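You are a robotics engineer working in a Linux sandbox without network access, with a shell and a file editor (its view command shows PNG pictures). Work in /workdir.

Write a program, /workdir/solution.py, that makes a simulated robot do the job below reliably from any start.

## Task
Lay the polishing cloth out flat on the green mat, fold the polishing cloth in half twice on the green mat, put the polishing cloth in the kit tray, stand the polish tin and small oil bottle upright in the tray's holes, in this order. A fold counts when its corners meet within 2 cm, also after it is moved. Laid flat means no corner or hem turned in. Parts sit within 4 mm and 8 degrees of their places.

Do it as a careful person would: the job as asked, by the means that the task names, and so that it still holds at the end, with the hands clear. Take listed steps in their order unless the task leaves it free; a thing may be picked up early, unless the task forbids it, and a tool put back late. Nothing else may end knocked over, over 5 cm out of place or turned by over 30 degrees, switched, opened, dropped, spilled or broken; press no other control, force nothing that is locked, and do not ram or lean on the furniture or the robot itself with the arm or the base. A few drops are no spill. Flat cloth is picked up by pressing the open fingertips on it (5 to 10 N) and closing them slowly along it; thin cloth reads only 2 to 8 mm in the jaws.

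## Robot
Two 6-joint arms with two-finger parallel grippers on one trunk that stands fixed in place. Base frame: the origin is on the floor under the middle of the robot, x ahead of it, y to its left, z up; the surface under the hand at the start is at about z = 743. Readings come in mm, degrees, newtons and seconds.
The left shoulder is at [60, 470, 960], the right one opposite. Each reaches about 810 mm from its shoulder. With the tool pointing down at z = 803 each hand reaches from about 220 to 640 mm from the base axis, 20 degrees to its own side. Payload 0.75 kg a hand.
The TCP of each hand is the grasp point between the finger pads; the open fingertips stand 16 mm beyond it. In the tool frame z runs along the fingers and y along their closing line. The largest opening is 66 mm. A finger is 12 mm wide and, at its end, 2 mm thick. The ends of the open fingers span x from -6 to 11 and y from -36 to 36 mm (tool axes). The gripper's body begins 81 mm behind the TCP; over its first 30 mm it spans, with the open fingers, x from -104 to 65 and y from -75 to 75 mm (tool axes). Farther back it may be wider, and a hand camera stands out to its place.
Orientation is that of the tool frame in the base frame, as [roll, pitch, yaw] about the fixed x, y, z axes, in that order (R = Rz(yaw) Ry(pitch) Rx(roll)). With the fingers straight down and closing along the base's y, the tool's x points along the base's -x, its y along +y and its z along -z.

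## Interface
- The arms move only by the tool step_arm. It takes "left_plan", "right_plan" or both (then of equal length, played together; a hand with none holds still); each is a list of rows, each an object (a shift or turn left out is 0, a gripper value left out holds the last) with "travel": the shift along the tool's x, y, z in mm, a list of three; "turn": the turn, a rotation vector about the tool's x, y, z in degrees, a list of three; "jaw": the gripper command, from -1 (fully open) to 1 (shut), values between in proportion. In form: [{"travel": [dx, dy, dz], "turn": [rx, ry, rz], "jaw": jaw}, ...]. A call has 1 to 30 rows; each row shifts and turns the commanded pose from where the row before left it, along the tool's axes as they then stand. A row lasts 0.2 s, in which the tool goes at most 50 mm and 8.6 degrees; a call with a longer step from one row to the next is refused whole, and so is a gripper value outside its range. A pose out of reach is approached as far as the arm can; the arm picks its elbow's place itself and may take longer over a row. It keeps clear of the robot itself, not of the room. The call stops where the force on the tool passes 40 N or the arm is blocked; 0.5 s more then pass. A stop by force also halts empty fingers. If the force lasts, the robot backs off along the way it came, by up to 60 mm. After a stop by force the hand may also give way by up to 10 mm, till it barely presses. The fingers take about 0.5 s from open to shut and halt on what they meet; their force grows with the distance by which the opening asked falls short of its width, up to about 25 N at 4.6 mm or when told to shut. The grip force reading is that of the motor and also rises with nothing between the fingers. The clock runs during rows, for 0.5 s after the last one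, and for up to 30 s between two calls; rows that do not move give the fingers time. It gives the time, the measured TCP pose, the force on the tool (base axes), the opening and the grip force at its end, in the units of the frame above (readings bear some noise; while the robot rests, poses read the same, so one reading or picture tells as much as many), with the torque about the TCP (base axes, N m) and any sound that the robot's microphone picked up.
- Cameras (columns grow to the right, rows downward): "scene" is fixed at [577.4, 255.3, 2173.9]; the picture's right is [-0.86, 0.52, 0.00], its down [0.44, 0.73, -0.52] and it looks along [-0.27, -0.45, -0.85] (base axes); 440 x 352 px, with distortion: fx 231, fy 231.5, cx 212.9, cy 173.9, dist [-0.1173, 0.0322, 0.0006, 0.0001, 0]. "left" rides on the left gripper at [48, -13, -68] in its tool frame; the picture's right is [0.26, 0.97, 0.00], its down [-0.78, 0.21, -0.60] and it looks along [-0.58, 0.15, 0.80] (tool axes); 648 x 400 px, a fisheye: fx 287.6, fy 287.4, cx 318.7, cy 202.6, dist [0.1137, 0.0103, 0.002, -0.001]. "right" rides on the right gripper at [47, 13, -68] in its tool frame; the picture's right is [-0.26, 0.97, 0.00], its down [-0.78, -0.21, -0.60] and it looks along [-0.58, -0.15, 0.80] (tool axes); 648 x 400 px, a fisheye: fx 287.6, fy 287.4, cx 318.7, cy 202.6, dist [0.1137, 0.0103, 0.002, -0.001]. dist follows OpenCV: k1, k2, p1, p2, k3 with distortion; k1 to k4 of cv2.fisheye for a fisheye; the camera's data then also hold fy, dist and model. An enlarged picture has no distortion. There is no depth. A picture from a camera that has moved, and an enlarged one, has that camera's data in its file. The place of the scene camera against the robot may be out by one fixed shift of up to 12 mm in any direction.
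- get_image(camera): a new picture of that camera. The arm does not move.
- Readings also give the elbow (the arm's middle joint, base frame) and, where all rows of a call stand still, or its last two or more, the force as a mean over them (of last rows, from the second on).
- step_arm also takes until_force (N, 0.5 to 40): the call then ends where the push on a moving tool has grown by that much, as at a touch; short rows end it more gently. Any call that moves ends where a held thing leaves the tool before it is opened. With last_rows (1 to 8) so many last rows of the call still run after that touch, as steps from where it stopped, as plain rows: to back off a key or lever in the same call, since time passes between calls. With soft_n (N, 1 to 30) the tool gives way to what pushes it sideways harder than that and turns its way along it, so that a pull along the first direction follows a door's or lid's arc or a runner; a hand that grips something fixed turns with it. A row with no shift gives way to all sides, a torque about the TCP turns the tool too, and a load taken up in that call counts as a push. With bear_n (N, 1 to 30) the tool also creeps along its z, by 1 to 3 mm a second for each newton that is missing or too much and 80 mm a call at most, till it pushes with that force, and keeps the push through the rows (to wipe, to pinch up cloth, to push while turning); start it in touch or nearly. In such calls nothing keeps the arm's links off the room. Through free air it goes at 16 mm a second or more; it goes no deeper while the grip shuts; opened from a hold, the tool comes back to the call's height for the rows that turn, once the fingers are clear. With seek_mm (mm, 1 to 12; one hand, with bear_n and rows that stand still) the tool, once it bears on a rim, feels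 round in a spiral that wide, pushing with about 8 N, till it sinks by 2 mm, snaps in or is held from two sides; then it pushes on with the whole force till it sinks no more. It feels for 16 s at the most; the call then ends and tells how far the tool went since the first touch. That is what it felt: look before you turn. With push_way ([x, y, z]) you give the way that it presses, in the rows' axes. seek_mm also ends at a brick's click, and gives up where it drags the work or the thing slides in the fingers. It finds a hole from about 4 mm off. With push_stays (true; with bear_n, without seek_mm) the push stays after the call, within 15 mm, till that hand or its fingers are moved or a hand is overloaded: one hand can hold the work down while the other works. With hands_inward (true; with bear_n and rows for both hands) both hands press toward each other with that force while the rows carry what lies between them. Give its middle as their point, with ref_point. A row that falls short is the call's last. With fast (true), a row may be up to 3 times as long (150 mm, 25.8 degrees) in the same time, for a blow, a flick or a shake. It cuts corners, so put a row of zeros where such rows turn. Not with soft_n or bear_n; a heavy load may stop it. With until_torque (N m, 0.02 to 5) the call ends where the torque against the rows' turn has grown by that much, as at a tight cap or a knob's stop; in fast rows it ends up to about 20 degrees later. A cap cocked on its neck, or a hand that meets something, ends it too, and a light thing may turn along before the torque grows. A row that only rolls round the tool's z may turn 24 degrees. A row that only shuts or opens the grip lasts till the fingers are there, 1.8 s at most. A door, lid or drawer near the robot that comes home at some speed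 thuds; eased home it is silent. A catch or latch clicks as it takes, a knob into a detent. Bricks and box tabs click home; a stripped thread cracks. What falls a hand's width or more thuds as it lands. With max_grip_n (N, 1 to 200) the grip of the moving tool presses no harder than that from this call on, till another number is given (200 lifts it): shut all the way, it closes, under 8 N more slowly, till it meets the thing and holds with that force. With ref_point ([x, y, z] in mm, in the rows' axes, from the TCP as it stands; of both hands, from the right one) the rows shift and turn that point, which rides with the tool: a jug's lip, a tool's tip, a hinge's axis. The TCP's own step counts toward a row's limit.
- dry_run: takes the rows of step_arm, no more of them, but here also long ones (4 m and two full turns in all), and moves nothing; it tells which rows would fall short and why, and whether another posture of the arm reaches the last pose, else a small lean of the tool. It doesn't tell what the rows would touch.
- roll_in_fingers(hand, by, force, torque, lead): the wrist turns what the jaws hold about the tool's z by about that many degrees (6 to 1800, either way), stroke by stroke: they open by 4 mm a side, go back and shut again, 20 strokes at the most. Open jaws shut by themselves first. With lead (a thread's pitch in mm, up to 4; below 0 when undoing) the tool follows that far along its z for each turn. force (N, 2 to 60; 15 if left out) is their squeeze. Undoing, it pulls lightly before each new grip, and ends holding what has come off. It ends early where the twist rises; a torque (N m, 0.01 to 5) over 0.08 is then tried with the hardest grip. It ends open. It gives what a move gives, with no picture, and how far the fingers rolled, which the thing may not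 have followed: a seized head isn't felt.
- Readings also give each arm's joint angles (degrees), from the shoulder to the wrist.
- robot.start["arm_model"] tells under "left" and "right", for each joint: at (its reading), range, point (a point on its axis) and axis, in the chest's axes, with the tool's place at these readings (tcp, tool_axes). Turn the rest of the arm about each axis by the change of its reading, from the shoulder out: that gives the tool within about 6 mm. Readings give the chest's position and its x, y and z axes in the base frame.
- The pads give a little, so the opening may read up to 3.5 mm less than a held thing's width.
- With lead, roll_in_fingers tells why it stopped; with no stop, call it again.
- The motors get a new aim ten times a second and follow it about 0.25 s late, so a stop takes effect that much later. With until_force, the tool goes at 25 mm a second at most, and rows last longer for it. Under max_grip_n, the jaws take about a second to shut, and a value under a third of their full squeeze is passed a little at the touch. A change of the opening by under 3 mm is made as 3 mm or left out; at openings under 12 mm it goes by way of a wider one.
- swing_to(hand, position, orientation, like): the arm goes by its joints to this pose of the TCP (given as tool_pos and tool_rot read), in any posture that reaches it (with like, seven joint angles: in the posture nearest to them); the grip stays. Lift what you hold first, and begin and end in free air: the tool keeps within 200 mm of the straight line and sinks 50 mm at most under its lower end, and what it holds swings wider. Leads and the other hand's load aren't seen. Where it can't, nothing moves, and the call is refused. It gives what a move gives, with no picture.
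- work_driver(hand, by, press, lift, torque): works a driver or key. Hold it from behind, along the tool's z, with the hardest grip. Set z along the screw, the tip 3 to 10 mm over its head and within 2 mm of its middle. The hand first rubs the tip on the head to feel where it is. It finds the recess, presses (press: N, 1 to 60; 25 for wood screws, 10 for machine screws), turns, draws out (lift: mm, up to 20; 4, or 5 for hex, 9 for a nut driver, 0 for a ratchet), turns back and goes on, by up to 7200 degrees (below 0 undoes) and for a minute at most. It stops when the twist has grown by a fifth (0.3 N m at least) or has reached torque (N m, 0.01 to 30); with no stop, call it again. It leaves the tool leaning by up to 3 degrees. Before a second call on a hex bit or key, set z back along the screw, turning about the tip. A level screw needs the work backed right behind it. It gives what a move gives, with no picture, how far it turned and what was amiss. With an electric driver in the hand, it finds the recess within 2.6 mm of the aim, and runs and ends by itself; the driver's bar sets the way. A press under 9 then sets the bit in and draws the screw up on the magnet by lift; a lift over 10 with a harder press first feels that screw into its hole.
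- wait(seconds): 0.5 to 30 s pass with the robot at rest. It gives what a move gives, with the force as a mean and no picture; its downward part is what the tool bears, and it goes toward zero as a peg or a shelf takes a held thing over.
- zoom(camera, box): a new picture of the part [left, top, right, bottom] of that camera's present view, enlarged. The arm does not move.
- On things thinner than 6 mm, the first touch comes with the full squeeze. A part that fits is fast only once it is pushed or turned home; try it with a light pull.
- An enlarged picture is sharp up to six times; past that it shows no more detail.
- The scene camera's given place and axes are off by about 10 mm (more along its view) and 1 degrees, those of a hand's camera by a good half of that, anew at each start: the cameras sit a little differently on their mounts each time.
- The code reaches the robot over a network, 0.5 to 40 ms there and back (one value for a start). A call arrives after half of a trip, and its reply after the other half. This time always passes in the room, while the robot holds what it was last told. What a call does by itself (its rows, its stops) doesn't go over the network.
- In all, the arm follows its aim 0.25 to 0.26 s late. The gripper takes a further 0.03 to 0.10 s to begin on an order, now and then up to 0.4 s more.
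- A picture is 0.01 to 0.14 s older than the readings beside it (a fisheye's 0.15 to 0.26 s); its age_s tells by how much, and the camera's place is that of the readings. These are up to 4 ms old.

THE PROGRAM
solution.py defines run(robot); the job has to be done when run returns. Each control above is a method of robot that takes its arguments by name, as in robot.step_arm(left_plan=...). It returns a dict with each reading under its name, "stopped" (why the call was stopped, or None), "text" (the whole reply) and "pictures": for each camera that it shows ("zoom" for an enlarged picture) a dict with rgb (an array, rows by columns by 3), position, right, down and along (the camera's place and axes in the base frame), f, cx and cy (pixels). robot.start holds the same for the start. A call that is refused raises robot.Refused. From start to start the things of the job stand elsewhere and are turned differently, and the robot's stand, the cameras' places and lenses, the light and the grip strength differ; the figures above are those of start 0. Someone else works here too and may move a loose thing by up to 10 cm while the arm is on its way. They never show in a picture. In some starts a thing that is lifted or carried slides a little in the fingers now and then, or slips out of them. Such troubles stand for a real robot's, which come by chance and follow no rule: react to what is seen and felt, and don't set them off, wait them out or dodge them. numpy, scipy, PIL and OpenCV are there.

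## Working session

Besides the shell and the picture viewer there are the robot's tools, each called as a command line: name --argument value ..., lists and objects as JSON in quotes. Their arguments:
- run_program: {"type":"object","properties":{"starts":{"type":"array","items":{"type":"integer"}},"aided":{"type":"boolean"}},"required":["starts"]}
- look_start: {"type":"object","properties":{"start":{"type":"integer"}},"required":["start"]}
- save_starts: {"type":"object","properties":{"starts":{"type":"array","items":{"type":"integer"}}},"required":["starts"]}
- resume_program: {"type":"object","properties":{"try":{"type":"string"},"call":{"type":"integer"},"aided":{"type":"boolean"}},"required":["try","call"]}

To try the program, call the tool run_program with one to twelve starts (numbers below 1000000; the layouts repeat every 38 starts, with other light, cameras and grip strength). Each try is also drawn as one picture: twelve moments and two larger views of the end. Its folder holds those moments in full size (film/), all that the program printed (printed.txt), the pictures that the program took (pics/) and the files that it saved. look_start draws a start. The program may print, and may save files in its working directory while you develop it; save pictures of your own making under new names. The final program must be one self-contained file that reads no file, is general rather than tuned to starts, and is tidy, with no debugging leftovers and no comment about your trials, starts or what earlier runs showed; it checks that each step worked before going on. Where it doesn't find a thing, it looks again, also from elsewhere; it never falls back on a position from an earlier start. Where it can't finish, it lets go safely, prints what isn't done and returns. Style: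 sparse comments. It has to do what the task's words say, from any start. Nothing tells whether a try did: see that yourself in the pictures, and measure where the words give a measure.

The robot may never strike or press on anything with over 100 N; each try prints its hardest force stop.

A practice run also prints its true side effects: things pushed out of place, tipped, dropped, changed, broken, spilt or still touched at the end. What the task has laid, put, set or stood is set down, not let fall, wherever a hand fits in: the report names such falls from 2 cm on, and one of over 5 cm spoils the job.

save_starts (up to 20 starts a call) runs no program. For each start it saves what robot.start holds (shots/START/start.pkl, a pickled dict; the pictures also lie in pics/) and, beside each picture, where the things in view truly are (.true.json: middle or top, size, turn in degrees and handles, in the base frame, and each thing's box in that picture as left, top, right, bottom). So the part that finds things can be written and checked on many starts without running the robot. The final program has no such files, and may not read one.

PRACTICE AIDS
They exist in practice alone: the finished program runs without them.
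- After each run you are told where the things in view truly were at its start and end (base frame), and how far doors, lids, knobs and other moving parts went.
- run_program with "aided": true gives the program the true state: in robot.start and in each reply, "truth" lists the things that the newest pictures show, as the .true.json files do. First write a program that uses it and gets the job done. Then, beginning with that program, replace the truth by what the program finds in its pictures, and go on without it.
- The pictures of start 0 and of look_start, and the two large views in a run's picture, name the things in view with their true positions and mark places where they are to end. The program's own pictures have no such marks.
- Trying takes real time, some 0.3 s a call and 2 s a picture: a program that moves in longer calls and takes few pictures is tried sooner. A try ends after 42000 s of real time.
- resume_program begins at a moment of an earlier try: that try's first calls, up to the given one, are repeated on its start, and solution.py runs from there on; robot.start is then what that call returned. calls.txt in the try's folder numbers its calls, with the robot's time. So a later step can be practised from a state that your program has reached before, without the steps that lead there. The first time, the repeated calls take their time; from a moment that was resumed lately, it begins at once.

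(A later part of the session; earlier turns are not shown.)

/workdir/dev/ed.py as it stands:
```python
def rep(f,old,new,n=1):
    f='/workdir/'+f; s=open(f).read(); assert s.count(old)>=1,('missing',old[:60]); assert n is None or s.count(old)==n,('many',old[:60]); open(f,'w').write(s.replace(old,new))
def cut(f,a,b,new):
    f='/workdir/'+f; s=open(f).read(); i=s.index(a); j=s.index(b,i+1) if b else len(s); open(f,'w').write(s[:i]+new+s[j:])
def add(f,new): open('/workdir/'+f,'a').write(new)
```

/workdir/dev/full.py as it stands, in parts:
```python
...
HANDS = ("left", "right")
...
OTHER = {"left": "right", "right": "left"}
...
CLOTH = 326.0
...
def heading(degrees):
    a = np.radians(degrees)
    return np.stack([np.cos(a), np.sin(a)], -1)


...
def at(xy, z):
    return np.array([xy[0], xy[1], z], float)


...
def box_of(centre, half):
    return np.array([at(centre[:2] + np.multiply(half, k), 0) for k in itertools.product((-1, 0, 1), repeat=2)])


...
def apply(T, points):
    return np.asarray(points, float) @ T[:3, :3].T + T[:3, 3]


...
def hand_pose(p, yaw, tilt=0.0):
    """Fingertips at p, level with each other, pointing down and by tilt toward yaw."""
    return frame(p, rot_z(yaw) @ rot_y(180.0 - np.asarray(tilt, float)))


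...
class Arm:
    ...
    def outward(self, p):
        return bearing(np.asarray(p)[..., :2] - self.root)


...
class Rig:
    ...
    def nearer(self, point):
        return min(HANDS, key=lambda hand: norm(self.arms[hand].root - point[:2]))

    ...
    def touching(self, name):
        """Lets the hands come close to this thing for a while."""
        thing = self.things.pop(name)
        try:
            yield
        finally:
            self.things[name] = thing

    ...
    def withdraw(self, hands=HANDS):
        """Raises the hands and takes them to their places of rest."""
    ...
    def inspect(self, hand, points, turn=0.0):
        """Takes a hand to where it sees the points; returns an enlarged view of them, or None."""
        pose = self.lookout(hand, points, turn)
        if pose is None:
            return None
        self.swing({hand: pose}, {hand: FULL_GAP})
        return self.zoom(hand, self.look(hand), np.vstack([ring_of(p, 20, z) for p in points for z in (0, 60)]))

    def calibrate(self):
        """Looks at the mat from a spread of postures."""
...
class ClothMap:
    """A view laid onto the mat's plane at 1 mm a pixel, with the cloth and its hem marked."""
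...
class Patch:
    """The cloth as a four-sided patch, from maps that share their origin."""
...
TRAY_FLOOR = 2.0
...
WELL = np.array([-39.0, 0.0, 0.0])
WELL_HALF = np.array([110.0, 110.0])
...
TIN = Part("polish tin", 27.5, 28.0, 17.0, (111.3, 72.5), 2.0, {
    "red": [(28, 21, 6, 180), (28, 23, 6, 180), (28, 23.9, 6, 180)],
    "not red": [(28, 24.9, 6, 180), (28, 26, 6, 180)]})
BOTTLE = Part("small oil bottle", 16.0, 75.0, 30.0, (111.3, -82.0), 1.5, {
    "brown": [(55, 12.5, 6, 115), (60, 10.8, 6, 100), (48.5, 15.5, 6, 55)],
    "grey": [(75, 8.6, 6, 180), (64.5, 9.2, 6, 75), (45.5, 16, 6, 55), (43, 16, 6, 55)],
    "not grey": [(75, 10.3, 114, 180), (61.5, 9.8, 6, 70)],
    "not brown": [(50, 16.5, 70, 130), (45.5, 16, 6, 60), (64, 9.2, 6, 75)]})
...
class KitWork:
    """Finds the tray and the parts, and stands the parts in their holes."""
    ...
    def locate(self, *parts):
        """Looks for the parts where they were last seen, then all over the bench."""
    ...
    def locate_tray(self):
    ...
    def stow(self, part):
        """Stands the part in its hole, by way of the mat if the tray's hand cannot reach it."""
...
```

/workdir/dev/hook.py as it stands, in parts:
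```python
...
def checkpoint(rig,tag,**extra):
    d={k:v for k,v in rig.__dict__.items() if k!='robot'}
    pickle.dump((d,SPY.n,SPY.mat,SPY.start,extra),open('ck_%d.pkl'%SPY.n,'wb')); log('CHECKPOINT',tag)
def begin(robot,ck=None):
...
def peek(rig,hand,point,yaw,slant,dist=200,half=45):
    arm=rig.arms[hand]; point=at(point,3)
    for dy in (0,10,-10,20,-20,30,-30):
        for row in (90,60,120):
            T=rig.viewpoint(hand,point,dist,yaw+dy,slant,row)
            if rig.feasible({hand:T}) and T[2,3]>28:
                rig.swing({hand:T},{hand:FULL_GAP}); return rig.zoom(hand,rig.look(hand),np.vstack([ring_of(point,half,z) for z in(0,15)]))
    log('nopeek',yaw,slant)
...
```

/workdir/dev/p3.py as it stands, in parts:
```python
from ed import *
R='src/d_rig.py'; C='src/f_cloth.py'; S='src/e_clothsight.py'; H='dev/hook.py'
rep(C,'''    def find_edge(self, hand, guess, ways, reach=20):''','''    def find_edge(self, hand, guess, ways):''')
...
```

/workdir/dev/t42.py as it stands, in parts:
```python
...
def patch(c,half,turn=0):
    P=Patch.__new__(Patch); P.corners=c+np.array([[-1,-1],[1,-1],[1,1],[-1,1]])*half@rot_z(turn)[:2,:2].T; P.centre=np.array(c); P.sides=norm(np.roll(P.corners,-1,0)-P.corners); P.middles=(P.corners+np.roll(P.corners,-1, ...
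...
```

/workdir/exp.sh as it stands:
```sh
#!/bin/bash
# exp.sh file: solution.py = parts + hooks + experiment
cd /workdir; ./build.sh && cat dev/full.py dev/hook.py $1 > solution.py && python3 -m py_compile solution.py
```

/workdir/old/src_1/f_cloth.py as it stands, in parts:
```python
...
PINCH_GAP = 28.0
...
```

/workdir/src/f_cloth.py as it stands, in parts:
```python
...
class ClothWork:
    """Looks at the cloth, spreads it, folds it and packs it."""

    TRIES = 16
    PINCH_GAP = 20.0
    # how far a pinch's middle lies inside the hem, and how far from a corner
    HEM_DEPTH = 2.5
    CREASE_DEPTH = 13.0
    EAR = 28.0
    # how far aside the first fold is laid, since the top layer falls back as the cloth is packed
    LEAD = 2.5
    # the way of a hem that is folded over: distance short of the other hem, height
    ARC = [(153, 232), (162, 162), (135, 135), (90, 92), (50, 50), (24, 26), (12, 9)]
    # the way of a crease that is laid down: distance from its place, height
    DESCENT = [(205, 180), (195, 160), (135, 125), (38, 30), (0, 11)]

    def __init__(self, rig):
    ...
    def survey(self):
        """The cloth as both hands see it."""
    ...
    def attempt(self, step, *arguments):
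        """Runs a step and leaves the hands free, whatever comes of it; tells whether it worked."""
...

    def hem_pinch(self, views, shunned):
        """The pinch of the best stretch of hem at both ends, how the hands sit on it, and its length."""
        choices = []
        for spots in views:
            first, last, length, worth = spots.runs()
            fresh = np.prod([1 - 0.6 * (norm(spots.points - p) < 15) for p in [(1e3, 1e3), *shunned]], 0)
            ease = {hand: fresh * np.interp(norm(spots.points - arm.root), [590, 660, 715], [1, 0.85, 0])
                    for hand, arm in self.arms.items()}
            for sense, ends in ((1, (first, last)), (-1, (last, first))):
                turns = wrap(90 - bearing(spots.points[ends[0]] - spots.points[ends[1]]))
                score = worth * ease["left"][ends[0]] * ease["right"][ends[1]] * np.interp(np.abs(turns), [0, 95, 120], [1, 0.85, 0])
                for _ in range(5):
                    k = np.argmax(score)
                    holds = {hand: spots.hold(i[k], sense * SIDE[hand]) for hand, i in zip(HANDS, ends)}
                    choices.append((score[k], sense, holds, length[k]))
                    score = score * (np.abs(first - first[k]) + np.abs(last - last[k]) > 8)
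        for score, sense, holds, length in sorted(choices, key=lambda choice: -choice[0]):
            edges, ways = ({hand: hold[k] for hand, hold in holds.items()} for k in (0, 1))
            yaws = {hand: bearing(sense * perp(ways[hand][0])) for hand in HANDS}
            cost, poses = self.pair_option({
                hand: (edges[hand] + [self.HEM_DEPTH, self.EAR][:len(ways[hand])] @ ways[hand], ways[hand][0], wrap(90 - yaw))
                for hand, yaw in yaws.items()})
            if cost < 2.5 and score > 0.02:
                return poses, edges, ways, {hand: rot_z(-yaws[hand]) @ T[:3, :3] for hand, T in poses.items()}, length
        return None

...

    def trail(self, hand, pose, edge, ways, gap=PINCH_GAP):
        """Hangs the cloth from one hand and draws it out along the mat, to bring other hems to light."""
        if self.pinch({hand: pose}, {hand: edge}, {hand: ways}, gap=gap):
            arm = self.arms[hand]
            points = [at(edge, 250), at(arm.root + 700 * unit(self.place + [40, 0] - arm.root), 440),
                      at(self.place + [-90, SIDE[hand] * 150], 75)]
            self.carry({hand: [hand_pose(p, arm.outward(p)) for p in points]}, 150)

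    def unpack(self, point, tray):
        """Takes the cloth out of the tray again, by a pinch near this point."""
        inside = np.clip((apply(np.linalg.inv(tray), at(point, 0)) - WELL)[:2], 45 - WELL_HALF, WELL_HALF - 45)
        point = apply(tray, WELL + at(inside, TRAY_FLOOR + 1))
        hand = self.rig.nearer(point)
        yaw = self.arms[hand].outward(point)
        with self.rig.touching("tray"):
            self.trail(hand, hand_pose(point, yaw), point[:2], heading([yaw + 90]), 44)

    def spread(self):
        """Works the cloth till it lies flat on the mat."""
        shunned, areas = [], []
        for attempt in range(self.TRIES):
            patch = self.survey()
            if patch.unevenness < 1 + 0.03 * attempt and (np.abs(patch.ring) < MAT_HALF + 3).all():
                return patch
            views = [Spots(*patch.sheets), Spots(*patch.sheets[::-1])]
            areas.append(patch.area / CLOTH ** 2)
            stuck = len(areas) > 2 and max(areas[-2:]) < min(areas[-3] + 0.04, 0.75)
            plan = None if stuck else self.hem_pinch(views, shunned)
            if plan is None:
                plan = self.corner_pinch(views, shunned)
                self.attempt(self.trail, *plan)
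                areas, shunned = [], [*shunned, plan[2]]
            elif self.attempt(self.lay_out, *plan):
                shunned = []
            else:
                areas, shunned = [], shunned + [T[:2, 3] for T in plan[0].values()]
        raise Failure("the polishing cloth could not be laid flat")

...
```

```bash
cd /workdir && grep -h -E 'TEST|Error|Failure' runs/085*/log.txt
```

```text
[162 t241 r59] TEST 20 2 50 gap 1.6 1.6 [[66.0, -121.0, 1.0], [24.0, -131.0, 31.0], [70.0, -130.0, 5.0], [66.0, -122.0, 3.0]]
[177 t259 r114] TEST 26 2 52 gap 1.6 1.6 [[51.0, -125.0, 1.0], [21.0, -126.0, 30.0], [55.0, -134.0, 4.0], [51.0, -126.0, 3.0]]
[192 t277 r171] TEST 32 2 55 gap 1.6 2.0 [[41.0, -127.0, 1.0], [17.0, -127.0, 35.0], [45.0, -137.0, 5.0], [41.0, -128.0, 3.0]]
[207 t295 r235] TEST 24 7 50 gap 2.0 2.0 [[39.0, -126.0, 1.0], [17.0, -131.0, 53.0], [43.0, -137.0, 4.0], [39.0, -127.0, 2.0]]
[222 t312 r284] TEST 38 2 58 gap 2.0 2.0 [[22.0, -129.0, 1.0], [6.0, -128.0, 50.0], [25.0, -140.0, 4.0], [21.0, -129.0, 2.0]]
[237 t330 r330] TEST 30 7 55 gap 3.1 3.1 [[25.0, -136.0, 1.0], [-9.0, -139.0, 82.0], [5.0, -131.0, 74.0], [3.0, -114.0, 62.0]]
```

```bash
cd /workdir/dev && python3 - <<'E'
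from ed import *
f='src/f_cloth.py'
rep(f,'''    HEM_DEPTH = 2.5
''','''    HEM_DEPTH = 2.5
    TOP_LAYER_DEPTH = 16.0
''')
rep(f,'def hem_pinch(self, views, shunned):','def hem_pinch(self, views, shunned, depth):')
rep(f,'[self.HEM_DEPTH, self.EAR][:len(ways[hand])]','[depth, self.EAR][:len(ways[hand])]')
rep(f,'''    def spread(self):
''','''    def spread(self, folded):
''')
rep(f,'''            plan = None if stuck else self.hem_pinch(views, shunned)
''','''            depth = self.TOP_LAYER_DEPTH if folded and not attempt else self.HEM_DEPTH
            plan = None if stuck else self.hem_pinch(views, shunned, depth)
''')
cut(f,'    def unpack(self, point, tray):','    def spread(','''    def unpack(self, patch, tray):
        """Takes the cloth out of the tray again, by its top layer."""
        corner = np.argmax(patch.hemmed + np.roll(patch.hemmed, 1))
        point = patch.centre + 0.55 * (patch.corners[corner] - patch.centre)
        inside = np.clip((apply(np.linalg.inv(tray), at(point, 0)) - WELL)[:2], 50 - WELL_HALF, WELL_HALF - 50)
        point = apply(tray, WELL + at(inside, TRAY_FLOOR + 5))
        hand = self.rig.nearer(point)
        yaw = self.arms[hand].outward(point)
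        with self.rig.touching("tray"):
            self.trail(hand, hand_pose(point, yaw), point[:2], heading([yaw + 90]))

''')
rep(f,'def trail(self, hand, pose, edge, ways, gap=PINCH_GAP):','def trail(self, hand, pose, edge, ways):')
rep(f,'{hand: ways}, gap=gap):','{hand: ways}):')
E
cat > e23.py <<'E'
@guarded
def run(robot):
    global SNAP
    SNAP=False
    rig=begin(robot); rig.calibrate(); K=KitWork(rig); K.locate(TIN,BOTTLE); K.locate_tray(); W=ClothWork(rig); W.TRIES=9
    for cycle in range(4):
        P=W.spread(cycle>0); checkpoint(rig,'flat',P=P)
        if not W.attempt(W.fold_over,P): continue
        P=W.survey(); checkpoint(rig,'strip',P=P)
        if cycle==1 or not W.attempt(W.fold_hanging,P): continue
        P=W.survey(); m=W.side; c=P.corners[np.argmax(P.corners@[1,m])]-[8,8*m]; h=HANDS[int(m<0)]; rig.withdraw([OTHER[h]])
        peek(rig,h,c,-70*m,25,220); peek(rig,h,c,-85*m,58); rig.withdraw()
        if cycle!=2: K.locate_tray()
        checkpoint(rig,'packet',P=P,tray=K.tray)
        if cycle!=2 and P.area<.32*CLOTH**2 and W.attempt(W.pack,P,K.tray):
            well=apply(K.tray,WELL); P=Patch([ClothMap(rig.inspect('right',box_of(well,WELL_HALF)),well)]); checkpoint(rig,'packed',P=P,tray=K.tray)
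            c=P.corners[np.argmax(P.corners@[-m,1])]-[-8*m,8]; peek(rig,'right',c,0,15,220)
            if cycle==0: W.attempt(W.unpack,P,K.tray)
            else: K.stow(TIN); K.stow(BOTTLE); print('done')
E
cd .. && ./exp.sh dev/e23.py
```

```text
(no output)
```

run_program --starts '[3,4,9,11,13,17,18,22,25,26,32,37]' --aided true

```text
start 3: the program ran to its end; ended at 319 s after 223 calls; force stops 0; side effects: none; picture: runs/086_start3/film.png
truly, at the start (base frame, mm): polishing cloth middle [380.0, 110.0, 761.0], its own corners [[317.0, 189.0, 744.0], [388.0, 115.0, 744.0], [488.0, 10.0, 744.0], [319.0, 130.0, 748.0]], 21% lying open; green mat top [443.0, 131.0, 743.0], turned -90.0 degrees; kit tray top [364.0, -254.0, 745.0], turned -90.0 degrees; polish tin middle [497.0, 422.0, 754.0], turned 90.0 degrees; small oil bottle middle [262.0, 423.0, 777.0], turned -114.0 degrees; kit tray middle [403.0, -254.0, 755.0], turned -90.0 degrees
truly, at the end (base frame, mm): polishing cloth middle [365.0, -237.0, 750.0], its own corners [[443.0, -157.0, 748.0], [435.0, -160.0, 758.0], [437.0, -153.0, 747.0], [428.0, -151.0, 746.0]], 25% lying open; green mat top [443.0, 131.0, 743.0], turned -90.0 degrees; kit tray top [364.0, -254.0, 745.0], turned -90.0 degrees; polish tin middle [497.0, 422.0, 754.0], turned 90.0 degrees; small oil bottle middle [262.0, 423.0, 777.0], turned -114.0 degrees; kit tray middle [403.0, -254.0, 755.0], turned -90.0 degrees; teal dowel middle [352.0, -599.0, 783.0], turned -90.0 degrees; teal dowel middle [390.0, -599.0, 783.0], turned -90.0 degrees; teal dowel middle [428.0, -599.0, 783.0], turned -90.0 degrees; teal dowel middle [466.0, -599.0, 783.0], turned -90.0 degrees; dowel holder middle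 [428.0, -599.0, 751.0], turned -90.0 degrees; teal dowel middle [504.0, -599.0, 783.0], turned -90.0 degrees
EXC Failure('the polishing cloth is out of reach')

start 4: the program ran to its end; ended at 537 s after 352 calls; force stops 0; side effects: none; picture: runs/086_start4/film.png
truly, at the start (base frame, mm): polishing cloth middle [576.0, -12.0, 758.0], its own corners [[541.0, 92.0, 748.0], [565.0, -12.0, 744.0], [678.0, -125.0, 745.0], [504.0, 33.0, 744.0]], 26% lying open; green mat top [493.0, -19.0, 743.0], turned -90.0 degrees; kit tray top [414.0, -404.0, 745.0], turned -90.0 degrees; polish tin middle [419.0, 273.0, 754.0], turned 114.0 degrees; small oil bottle middle [293.0, 301.0, 777.0], turned 128.0 degrees; kit tray middle [453.0, -404.0, 755.0], turned -90.0 degrees
truly, at the end (base frame, mm): polishing cloth middle [445.0, -28.0, 745.0], its own corners [[607.0, -187.0, 744.0], [602.0, 132.0, 754.0], [281.0, 132.0, 747.0], [309.0, -151.0, 744.0]], 98% lying open; green mat top [493.0, -19.0, 743.0], turned -90.0 degrees; kit tray top [414.0, -404.0, 745.0], turned -90.0 degrees; polish tin middle [419.0, 273.0, 754.0], turned 114.0 degrees; small oil bottle middle [293.0, 301.0, 777.0], turned 128.0 degrees; kit tray middle [453.0, -404.0, 755.0], turned -90.0 degrees
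EXC Failure('the polishing cloth could not be laid flat')

start 9: the program ran to its end; ended at 1609 s after 1067 calls; force stops 0; side effects: none; picture: runs/086_start9/film.png
truly, at the start (base frame, mm): polishing cloth middle [453.0, 56.0, 759.0], its own corners [[372.0, 121.0, 744.0], [456.0, 43.0, 744.0], [599.0, 23.0, 753.0], [383.0, 73.0, 768.0]], 25% lying open; green mat top [443.0, 31.0, 743.0], turned -90.0 degrees; kit tray top [364.0, -354.0, 745.0], turned -90.0 degrees; polish tin middle [422.0, 354.0, 754.0], turned -35.0 degrees; small oil bottle middle [260.0, 338.0, 777.0], turned 52.0 degrees; kit tray middle [403.0, -354.0, 755.0], turned -90.0 degrees
truly, at the end (base frame, mm): polishing cloth middle [362.0, -348.0, 753.0], its own corners [[438.0, -266.0, 746.0], [404.0, -287.0, 753.0], [423.0, -265.0, 756.0], [424.0, -261.0, 746.0]], 24% lying open; green mat top [443.0, 31.0, 743.0], turned -90.0 degrees; kit tray top [365.0, -353.0, 745.0], turned -90.0 degrees; polish tin middle [516.0, -281.0, 770.0], turned -106.0 degrees; small oil bottle middle [515.0, -436.0, 793.0], turned -49.0 degrees; kit tray middle [404.0, -353.0, 755.0], turned -90.0 degrees; teal dowel middle [352.0, -699.0, 783.0], turned -90.0 degrees; teal dowel middle [390.0, -699.0, 783.0], turned -90.0 degrees; teal dowel middle [428.0, -699.0, 783.0], turned -90.0 degrees; teal dowel middle [466.0, -699.0, 783.0], turned -90.0 degrees; dowel holder middle [428.0, -699.0, 751.0], turned -90.0 degrees; teal dowel middle [504.0, -699.0, 783.0], turned -90.0 degrees; four-slot shelf middle [433.0, 730.0, 746.0], turned -90.0 degrees
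done

start 11: the program ran to its end; ended at 876 s after 572 calls; force stops 0; side effects: none; picture: runs/086_start11/film.png
truly, at the start (base frame, mm): polishing cloth middle [401.0, -46.0, 757.0], its own corners [[327.0, 48.0, 744.0], [412.0, -49.0, 744.0], [512.0, -138.0, 744.0], [331.0, -57.0, 744.0]], 27% lying open; green mat top [393.0, 31.0, 743.0], turned -90.0 degrees; kit tray top [314.0, -354.0, 745.0], turned -90.0 degrees; polish tin middle [355.0, 324.0, 754.0], turned 81.0 degrees; small oil bottle middle [434.0, 327.0, 777.0], turned 94.0 degrees; kit tray middle [353.0, -354.0, 755.0], turned -90.0 degrees
truly, at the end (base frame, mm): polishing cloth middle [405.0, -1.0, 745.0], its own corners [[265.0, 177.0, 748.0], [582.0, 134.0, 744.0], [549.0, -179.0, 749.0], [240.0, -127.0, 757.0]], 96% lying open; green mat top [393.0, 31.0, 743.0], turned -90.0 degrees; kit tray top [314.0, -354.0, 745.0], turned -90.0 degrees; polish tin middle [355.0, 324.0, 754.0], turned 81.0 degrees; small oil bottle middle [434.0, 327.0, 777.0], turned 94.0 degrees; kit tray middle [353.0, -354.0, 755.0], turned -90.0 degrees
EXC Failure('the polishing cloth could not be laid flat')

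start 13: the program ran to its end; ended at 1422 s after 970 calls; force stops 0; side effects: none; picture: runs/086_start13/film.png
truly, at the start (base frame, mm): polishing cloth middle [407.0, -146.0, 760.0], its own corners [[326.0, -82.0, 744.0], [421.0, -142.0, 744.0], [540.0, -179.0, 744.0], [332.0, -149.0, 744.0]], 22% lying open; green mat top [393.0, -69.0, 743.0], turned -90.0 degrees; kit tray top [314.0, -454.0, 745.0], turned -90.0 degrees; polish tin middle [275.0, 218.0, 754.0], turned -99.0 degrees; small oil bottle middle [470.0, 242.0, 777.0], turned -6.0 degrees; kit tray middle [353.0, -454.0, 755.0], turned -90.0 degrees; teak offcut middle [768.0, -429.0, 751.0], turned -102.0 degrees
truly, at the end (base frame, mm): polishing cloth middle [312.0, -444.0, 757.0], its own corners [[255.0, -382.0, 756.0], [246.0, -380.0, 746.0], [255.0, -366.0, 749.0], [262.0, -368.0, 756.0]], 21% lying open; green mat top [393.0, -69.0, 743.0], turned -90.0 degrees; kit tray top [314.0, -454.0, 745.0], turned -90.0 degrees; polish tin middle [465.0, -382.0, 770.0], turned -166.0 degrees; small oil bottle middle [464.0, -537.0, 793.0], turned -105.0 degrees; kit tray middle [353.0, -454.0, 755.0], turned -90.0 degrees; four-slot shelf middle [383.0, 630.0, 746.0], turned -90.0 degrees; sample fob middle [554.0, 570.0, 760.0], turned -90.0 degrees; three-slot shelf middle [473.0, 630.0, 746.0], turned -90.0 degrees; yellow sample disc middle [602.0, 581.0, 773.0], turned -90.0 degrees; sample fob middle [554.0, 617.0, 760.0], turned -90.0 degrees; red sample disc middle [602.0, 639.0, 773.0], turned -90.0 degrees; sample holder middle [578.0, 640.0, 748.0], turned -90.0 degrees
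Trying again: a move was out of reach or in the way of something
done

start 17: the program ran to its end; ended at 1327 s after 864 calls; force stops 0; side effects: none; picture: runs/086_start17/film.png
truly, at the start (base frame, mm): polishing cloth middle [359.0, 29.0, 757.0], its own corners [[271.0, 90.0, 744.0], [368.0, 48.0, 744.0], [486.0, -24.0, 744.0], [282.0, -4.0, 744.0]], 27% lying open; green mat top [393.0, 81.0, 743.0], turned -90.0 degrees; kit tray top [314.0, -304.0, 745.0], turned -90.0 degrees; polish tin middle [233.0, 395.0, 754.0], turned 146.0 degrees; small oil bottle middle [429.0, 389.0, 777.0], turned -173.0 degrees; kit tray middle [353.0, -304.0, 755.0], turned -90.0 degrees
truly, at the end (base frame, mm): polishing cloth middle [324.0, -301.0, 749.0], its own corners [[407.0, -234.0, 749.0], [401.0, -221.0, 748.0], [402.0, -218.0, 750.0], [391.0, -237.0, 759.0]], 26% lying open; green mat top [393.0, 81.0, 743.0], turned -90.0 degrees; kit tray top [314.0, -304.0, 745.0], turned -90.0 degrees; polish tin middle [465.0, -232.0, 770.0], turned -154.0 degrees; small oil bottle middle [464.0, -387.0, 793.0], turned 98.0 degrees; kit tray middle [353.0, -304.0, 755.0], turned -90.0 degrees; teal dowel middle [340.0, -649.0, 783.0], turned -90.0 degrees; teal dowel middle [378.0, -649.0, 783.0], turned -90.0 degrees; teal dowel middle [302.0, -649.0, 783.0], turned -90.0 degrees; teal dowel middle [416.0, -649.0, 783.0], turned -90.0 degrees; teal dowel middle [454.0, -649.0, 783.0], turned -90.0 degrees; dowel holder middle [378.0, -649.0, 751.0], turned -90.0 degrees
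done

start 18: the program ran to its end; ended at 564 s after 371 calls; force stops 0; side effects: none; picture: runs/086_start18/film.png
truly, at the start (base frame, mm): polishing cloth middle [522.0, -119.0, 756.0], its own corners [[451.0, -15.0, 744.0], [534.0, -125.0, 744.0], [637.0, -224.0, 744.0], [450.0, -128.0, 744.0]], 28% lying open; green mat top [543.0, -69.0, 743.0], turned -90.0 degrees; kit tray top [464.0, -454.0, 745.0], turned -90.0 degrees; polish tin middle [521.0, 280.0, 754.0], turned -161.0 degrees; small oil bottle middle [559.0, 208.0, 777.0], turned 171.0 degrees; four-slot shelf middle [533.0, 630.0, 746.0], turned -90.0 degrees; three-slot shelf middle [623.0, 630.0, 746.0], turned -90.0 degrees; kit tray middle [503.0, -454.0, 755.0], turned -90.0 degrees; sample fob middle [704.0, 616.0, 760.0], turned -90.0 degrees; sample fob middle [704.0, 569.0, 760.0], turned -90.0 degrees; sample holder middle [728.0, 640.0, 748.0], turned -90.0 degrees; red sample disc middle [752.0, 639.0, 773.0], turned -90.0 degrees; yellow sample disc middle [752.0, 581.0, 773.0], turned -90.0 degrees
truly, at the end (base frame, mm): polishing cloth middle [489.0, -25.0, 745.0], its own corners [[647.0, -183.0, 753.0], [638.0, 115.0, 777.0], [328.0, 140.0, 746.0], [327.0, -180.0, 756.0]], 98% lying open; green mat top [543.0, -69.0, 743.0], turned -90.0 degrees; kit tray top [464.0, -454.0, 745.0], turned -90.0 degrees; polish tin middle [521.0, 280.0, 754.0], turned -161.0 degrees; small oil bottle middle [559.0, 208.0, 777.0], turned 171.0 degrees; kit tray middle [503.0, -454.0, 755.0], turned -90.0 degrees
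EXC Failure('the polishing cloth could not be laid flat')

start 22: the program ran to its end; ended at 962 s after 614 calls; force stops 0; side effects: none; picture: runs/086_start22/film.png
truly, at the start (base frame, mm): polishing cloth middle [381.0, -76.0, 761.0], its own corners [[345.0, 15.0, 744.0], [372.0, -71.0, 744.0], [430.0, -204.0, 744.0], [334.0, -20.0, 747.0]], 23% lying open; green mat top [393.0, -19.0, 743.0], turned -90.0 degrees; kit tray top [314.0, -404.0, 745.0], turned -90.0 degrees; polish tin middle [327.0, 305.0, 754.0], turned 53.0 degrees; small oil bottle middle [455.0, 292.0, 777.0], turned -142.0 degrees; kit tray middle [353.0, -404.0, 755.0], turned -90.0 degrees
truly, at the end (base frame, mm): polishing cloth middle [423.0, -17.0, 745.0], its own corners [[585.0, 145.0, 745.0], [267.0, 138.0, 753.0], [261.0, -179.0, 748.0], [582.0, -171.0, 744.0]], 98% lying open; green mat top [393.0, -19.0, 743.0], turned -90.0 degrees; kit tray top [314.0, -404.0, 745.0], turned -90.0 degrees; polish tin middle [327.0, 305.0, 754.0], turned 53.0 degrees; small oil bottle middle [455.0, 292.0, 777.0], turned -142.0 degrees; kit tray middle [353.0, -404.0, 755.0], turned -90.0 degrees
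EXC Failure('the polishing cloth could not be laid flat')

start 25: the program ran to its end; ended at 512 s after 314 calls; force stops 0; side effects: none; picture: runs/086_start25/film.png
truly, at the start (base frame, mm): polishing cloth middle [459.0, 85.0, 756.0], its own corners [[372.0, 138.0, 744.0], [453.0, 63.0, 744.0], [587.0, 59.0, 749.0], [372.0, 69.0, 744.0]], 25% lying open; green mat top [493.0, 81.0, 743.0], turned -90.0 degrees; kit tray top [414.0, -304.0, 745.0], turned -90.0 degrees; polish tin middle [329.0, 388.0, 754.0], turned 165.0 degrees; small oil bottle middle [512.0, 371.0, 777.0], turned 117.0 degrees
truly, at the end (base frame, mm): polishing cloth middle [442.0, 37.0, 744.0], its own corners [[603.0, 204.0, 744.0], [282.0, 194.0, 753.0], [281.0, -127.0, 749.0], [584.0, -105.0, 762.0]], 99% lying open; green mat top [493.0, 81.0, 743.0], turned -90.0 degrees; kit tray top [414.0, -304.0, 745.0], turned -90.0 degrees; polish tin middle [329.0, 388.0, 754.0], turned 165.0 degrees; small oil bottle middle [512.0, 371.0, 777.0], turned 117.0 degrees; kit tray middle [453.0, -304.0, 755.0], turned -90.0 degrees
EXC Failure('the polishing cloth could not be laid flat')

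start 26: the program ran to its end; ended at 1363 s after 890 calls; force stops 0; side effects: none; picture: runs/086_start26/film.png
truly, at the start (base frame, mm): polishing cloth middle [347.0, 136.0, 759.0], its own corners [[265.0, 191.0, 744.0], [342.0, 139.0, 744.0], [487.0, 90.0, 744.0], [275.0, 114.0, 744.0]], 27% lying open; green mat top [393.0, 131.0, 743.0], turned -90.0 degrees; kit tray top [314.0, -254.0, 745.0], turned -90.0 degrees; polish tin middle [280.0, 436.0, 754.0], turned 155.0 degrees; small oil bottle middle [506.0, 416.0, 777.0], turned 86.0 degrees; kit tray middle [353.0, -254.0, 755.0], turned -90.0 degrees
truly, at the end (base frame, mm): polishing cloth middle [322.0, -248.0, 750.0], its own corners [[414.0, -187.0, 749.0], [398.0, -190.0, 768.0], [405.0, -176.0, 762.0], [397.0, -182.0, 756.0]], 26% lying open; green mat top [393.0, 131.0, 743.0], turned -90.0 degrees; kit tray top [314.0, -254.0, 745.0], turned -90.0 degrees; polish tin middle [465.0, -182.0, 770.0], turned 57.0 degrees; small oil bottle middle [465.0, -335.0, 793.0], turned 1.0 degrees; kit tray middle [353.0, -254.0, 755.0], turned -90.0 degrees; teal dowel middle [340.0, -599.0, 783.0], turned -90.0 degrees; teal dowel middle [378.0, -599.0, 783.0], turned -90.0 degrees; teal dowel middle [302.0, -599.0, 783.0], turned -90.0 degrees; teal dowel middle [416.0, -599.0, 783.0], turned -90.0 degrees; teal dowel middle [454.0, -599.0, 783.0], turned -90.0 degrees; dowel holder middle [378.0, -599.0, 751.0], turned -90.0 degrees
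done

start 32: the program ran to its end; ended at 1348 s after 900 calls; force stops 0; side effects: none; picture: runs/086_start32/film.png
truly, at the start (base frame, mm): polishing cloth middle [403.0, -99.0, 760.0], its own corners [[343.0, -1.0, 744.0], [404.0, -106.0, 744.0], [512.0, -203.0, 744.0], [332.0, -82.0, 746.0]], 25% lying open; green mat top [443.0, -69.0, 743.0], turned -90.0 degrees; kit tray top [364.0, -454.0, 745.0], turned -90.0 degrees; polish tin middle [337.0, 232.0, 754.0], turned 9.0 degrees; small oil bottle middle [486.0, 226.0, 777.0], turned -149.0 degrees; kit tray middle [403.0, -454.0, 755.0], turned -90.0 degrees
truly, at the end (base frame, mm): polishing cloth middle [364.0, -452.0, 750.0], its own corners [[294.0, -366.0, 746.0], [288.0, -379.0, 748.0], [284.0, -377.0, 755.0], [302.0, -362.0, 746.0]], 26% lying open; green mat top [443.0, -69.0, 743.0], turned -90.0 degrees; kit tray top [364.0, -454.0, 745.0], turned -90.0 degrees; polish tin middle [515.0, -382.0, 770.0], turned -58.0 degrees; small oil bottle middle [514.0, -536.0, 793.0], turned 118.0 degrees; kit tray middle [403.0, -454.0, 755.0], turned -90.0 degrees; four-slot shelf middle [433.0, 630.0, 746.0], turned -90.0 degrees; three-slot shelf middle [523.0, 630.0, 746.0], turned -90.0 degrees
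done

start 37: the program ran to its end; ended at 1532 s after 1009 calls; force stops 0; side effects: none; picture: runs/086_start37/film.png
truly, at the start (base frame, mm): polishing cloth middle [438.0, -98.0, 761.0], its own corners [[413.0, -5.0, 744.0], [465.0, -107.0, 744.0], [529.0, -173.0, 744.0], [341.0, -104.0, 744.0]], 25% lying open; green mat top [443.0, -19.0, 743.0], turned -90.0 degrees; kit tray top [364.0, -404.0, 745.0], turned -90.0 degrees; polish tin middle [418.0, 273.0, 754.0], turned -32.0 degrees; small oil bottle middle [529.0, 269.0, 777.0], turned 78.0 degrees; kit tray middle [403.0, -404.0, 755.0], turned -90.0 degrees
truly, at the end (base frame, mm): polishing cloth middle [369.0, -399.0, 749.0], its own corners [[295.0, -323.0, 746.0], [291.0, -330.0, 753.0], [294.0, -314.0, 751.0], [304.0, -322.0, 746.0]], 26% lying open; green mat top [443.0, -19.0, 743.0], turned -90.0 degrees; kit tray top [370.0, -398.0, 745.0], turned -91.0 degrees; polish tin middle [520.0, -328.0, 770.0], turned -62.0 degrees; small oil bottle middle [520.0, -482.0, 793.0], turned -15.0 degrees; kit tray middle [409.0, -399.0, 755.0], turned -91.0 degrees; four-slot shelf middle [433.0, 680.0, 746.0], turned -90.0 degrees; three-slot shelf middle [523.0, 680.0, 746.0], turned -90.0 degrees; teal dowel middle [352.0, -749.0, 783.0], turned -90.0 degrees; teal dowel middle [390.0, -749.0, 783.0], turned -90.0 degrees; teal dowel middle [428.0, -749.0, 783.0], turned -90.0 degrees; teal dowel middle [466.0, -749.0, 783.0], turned -90.0 degrees
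done
```

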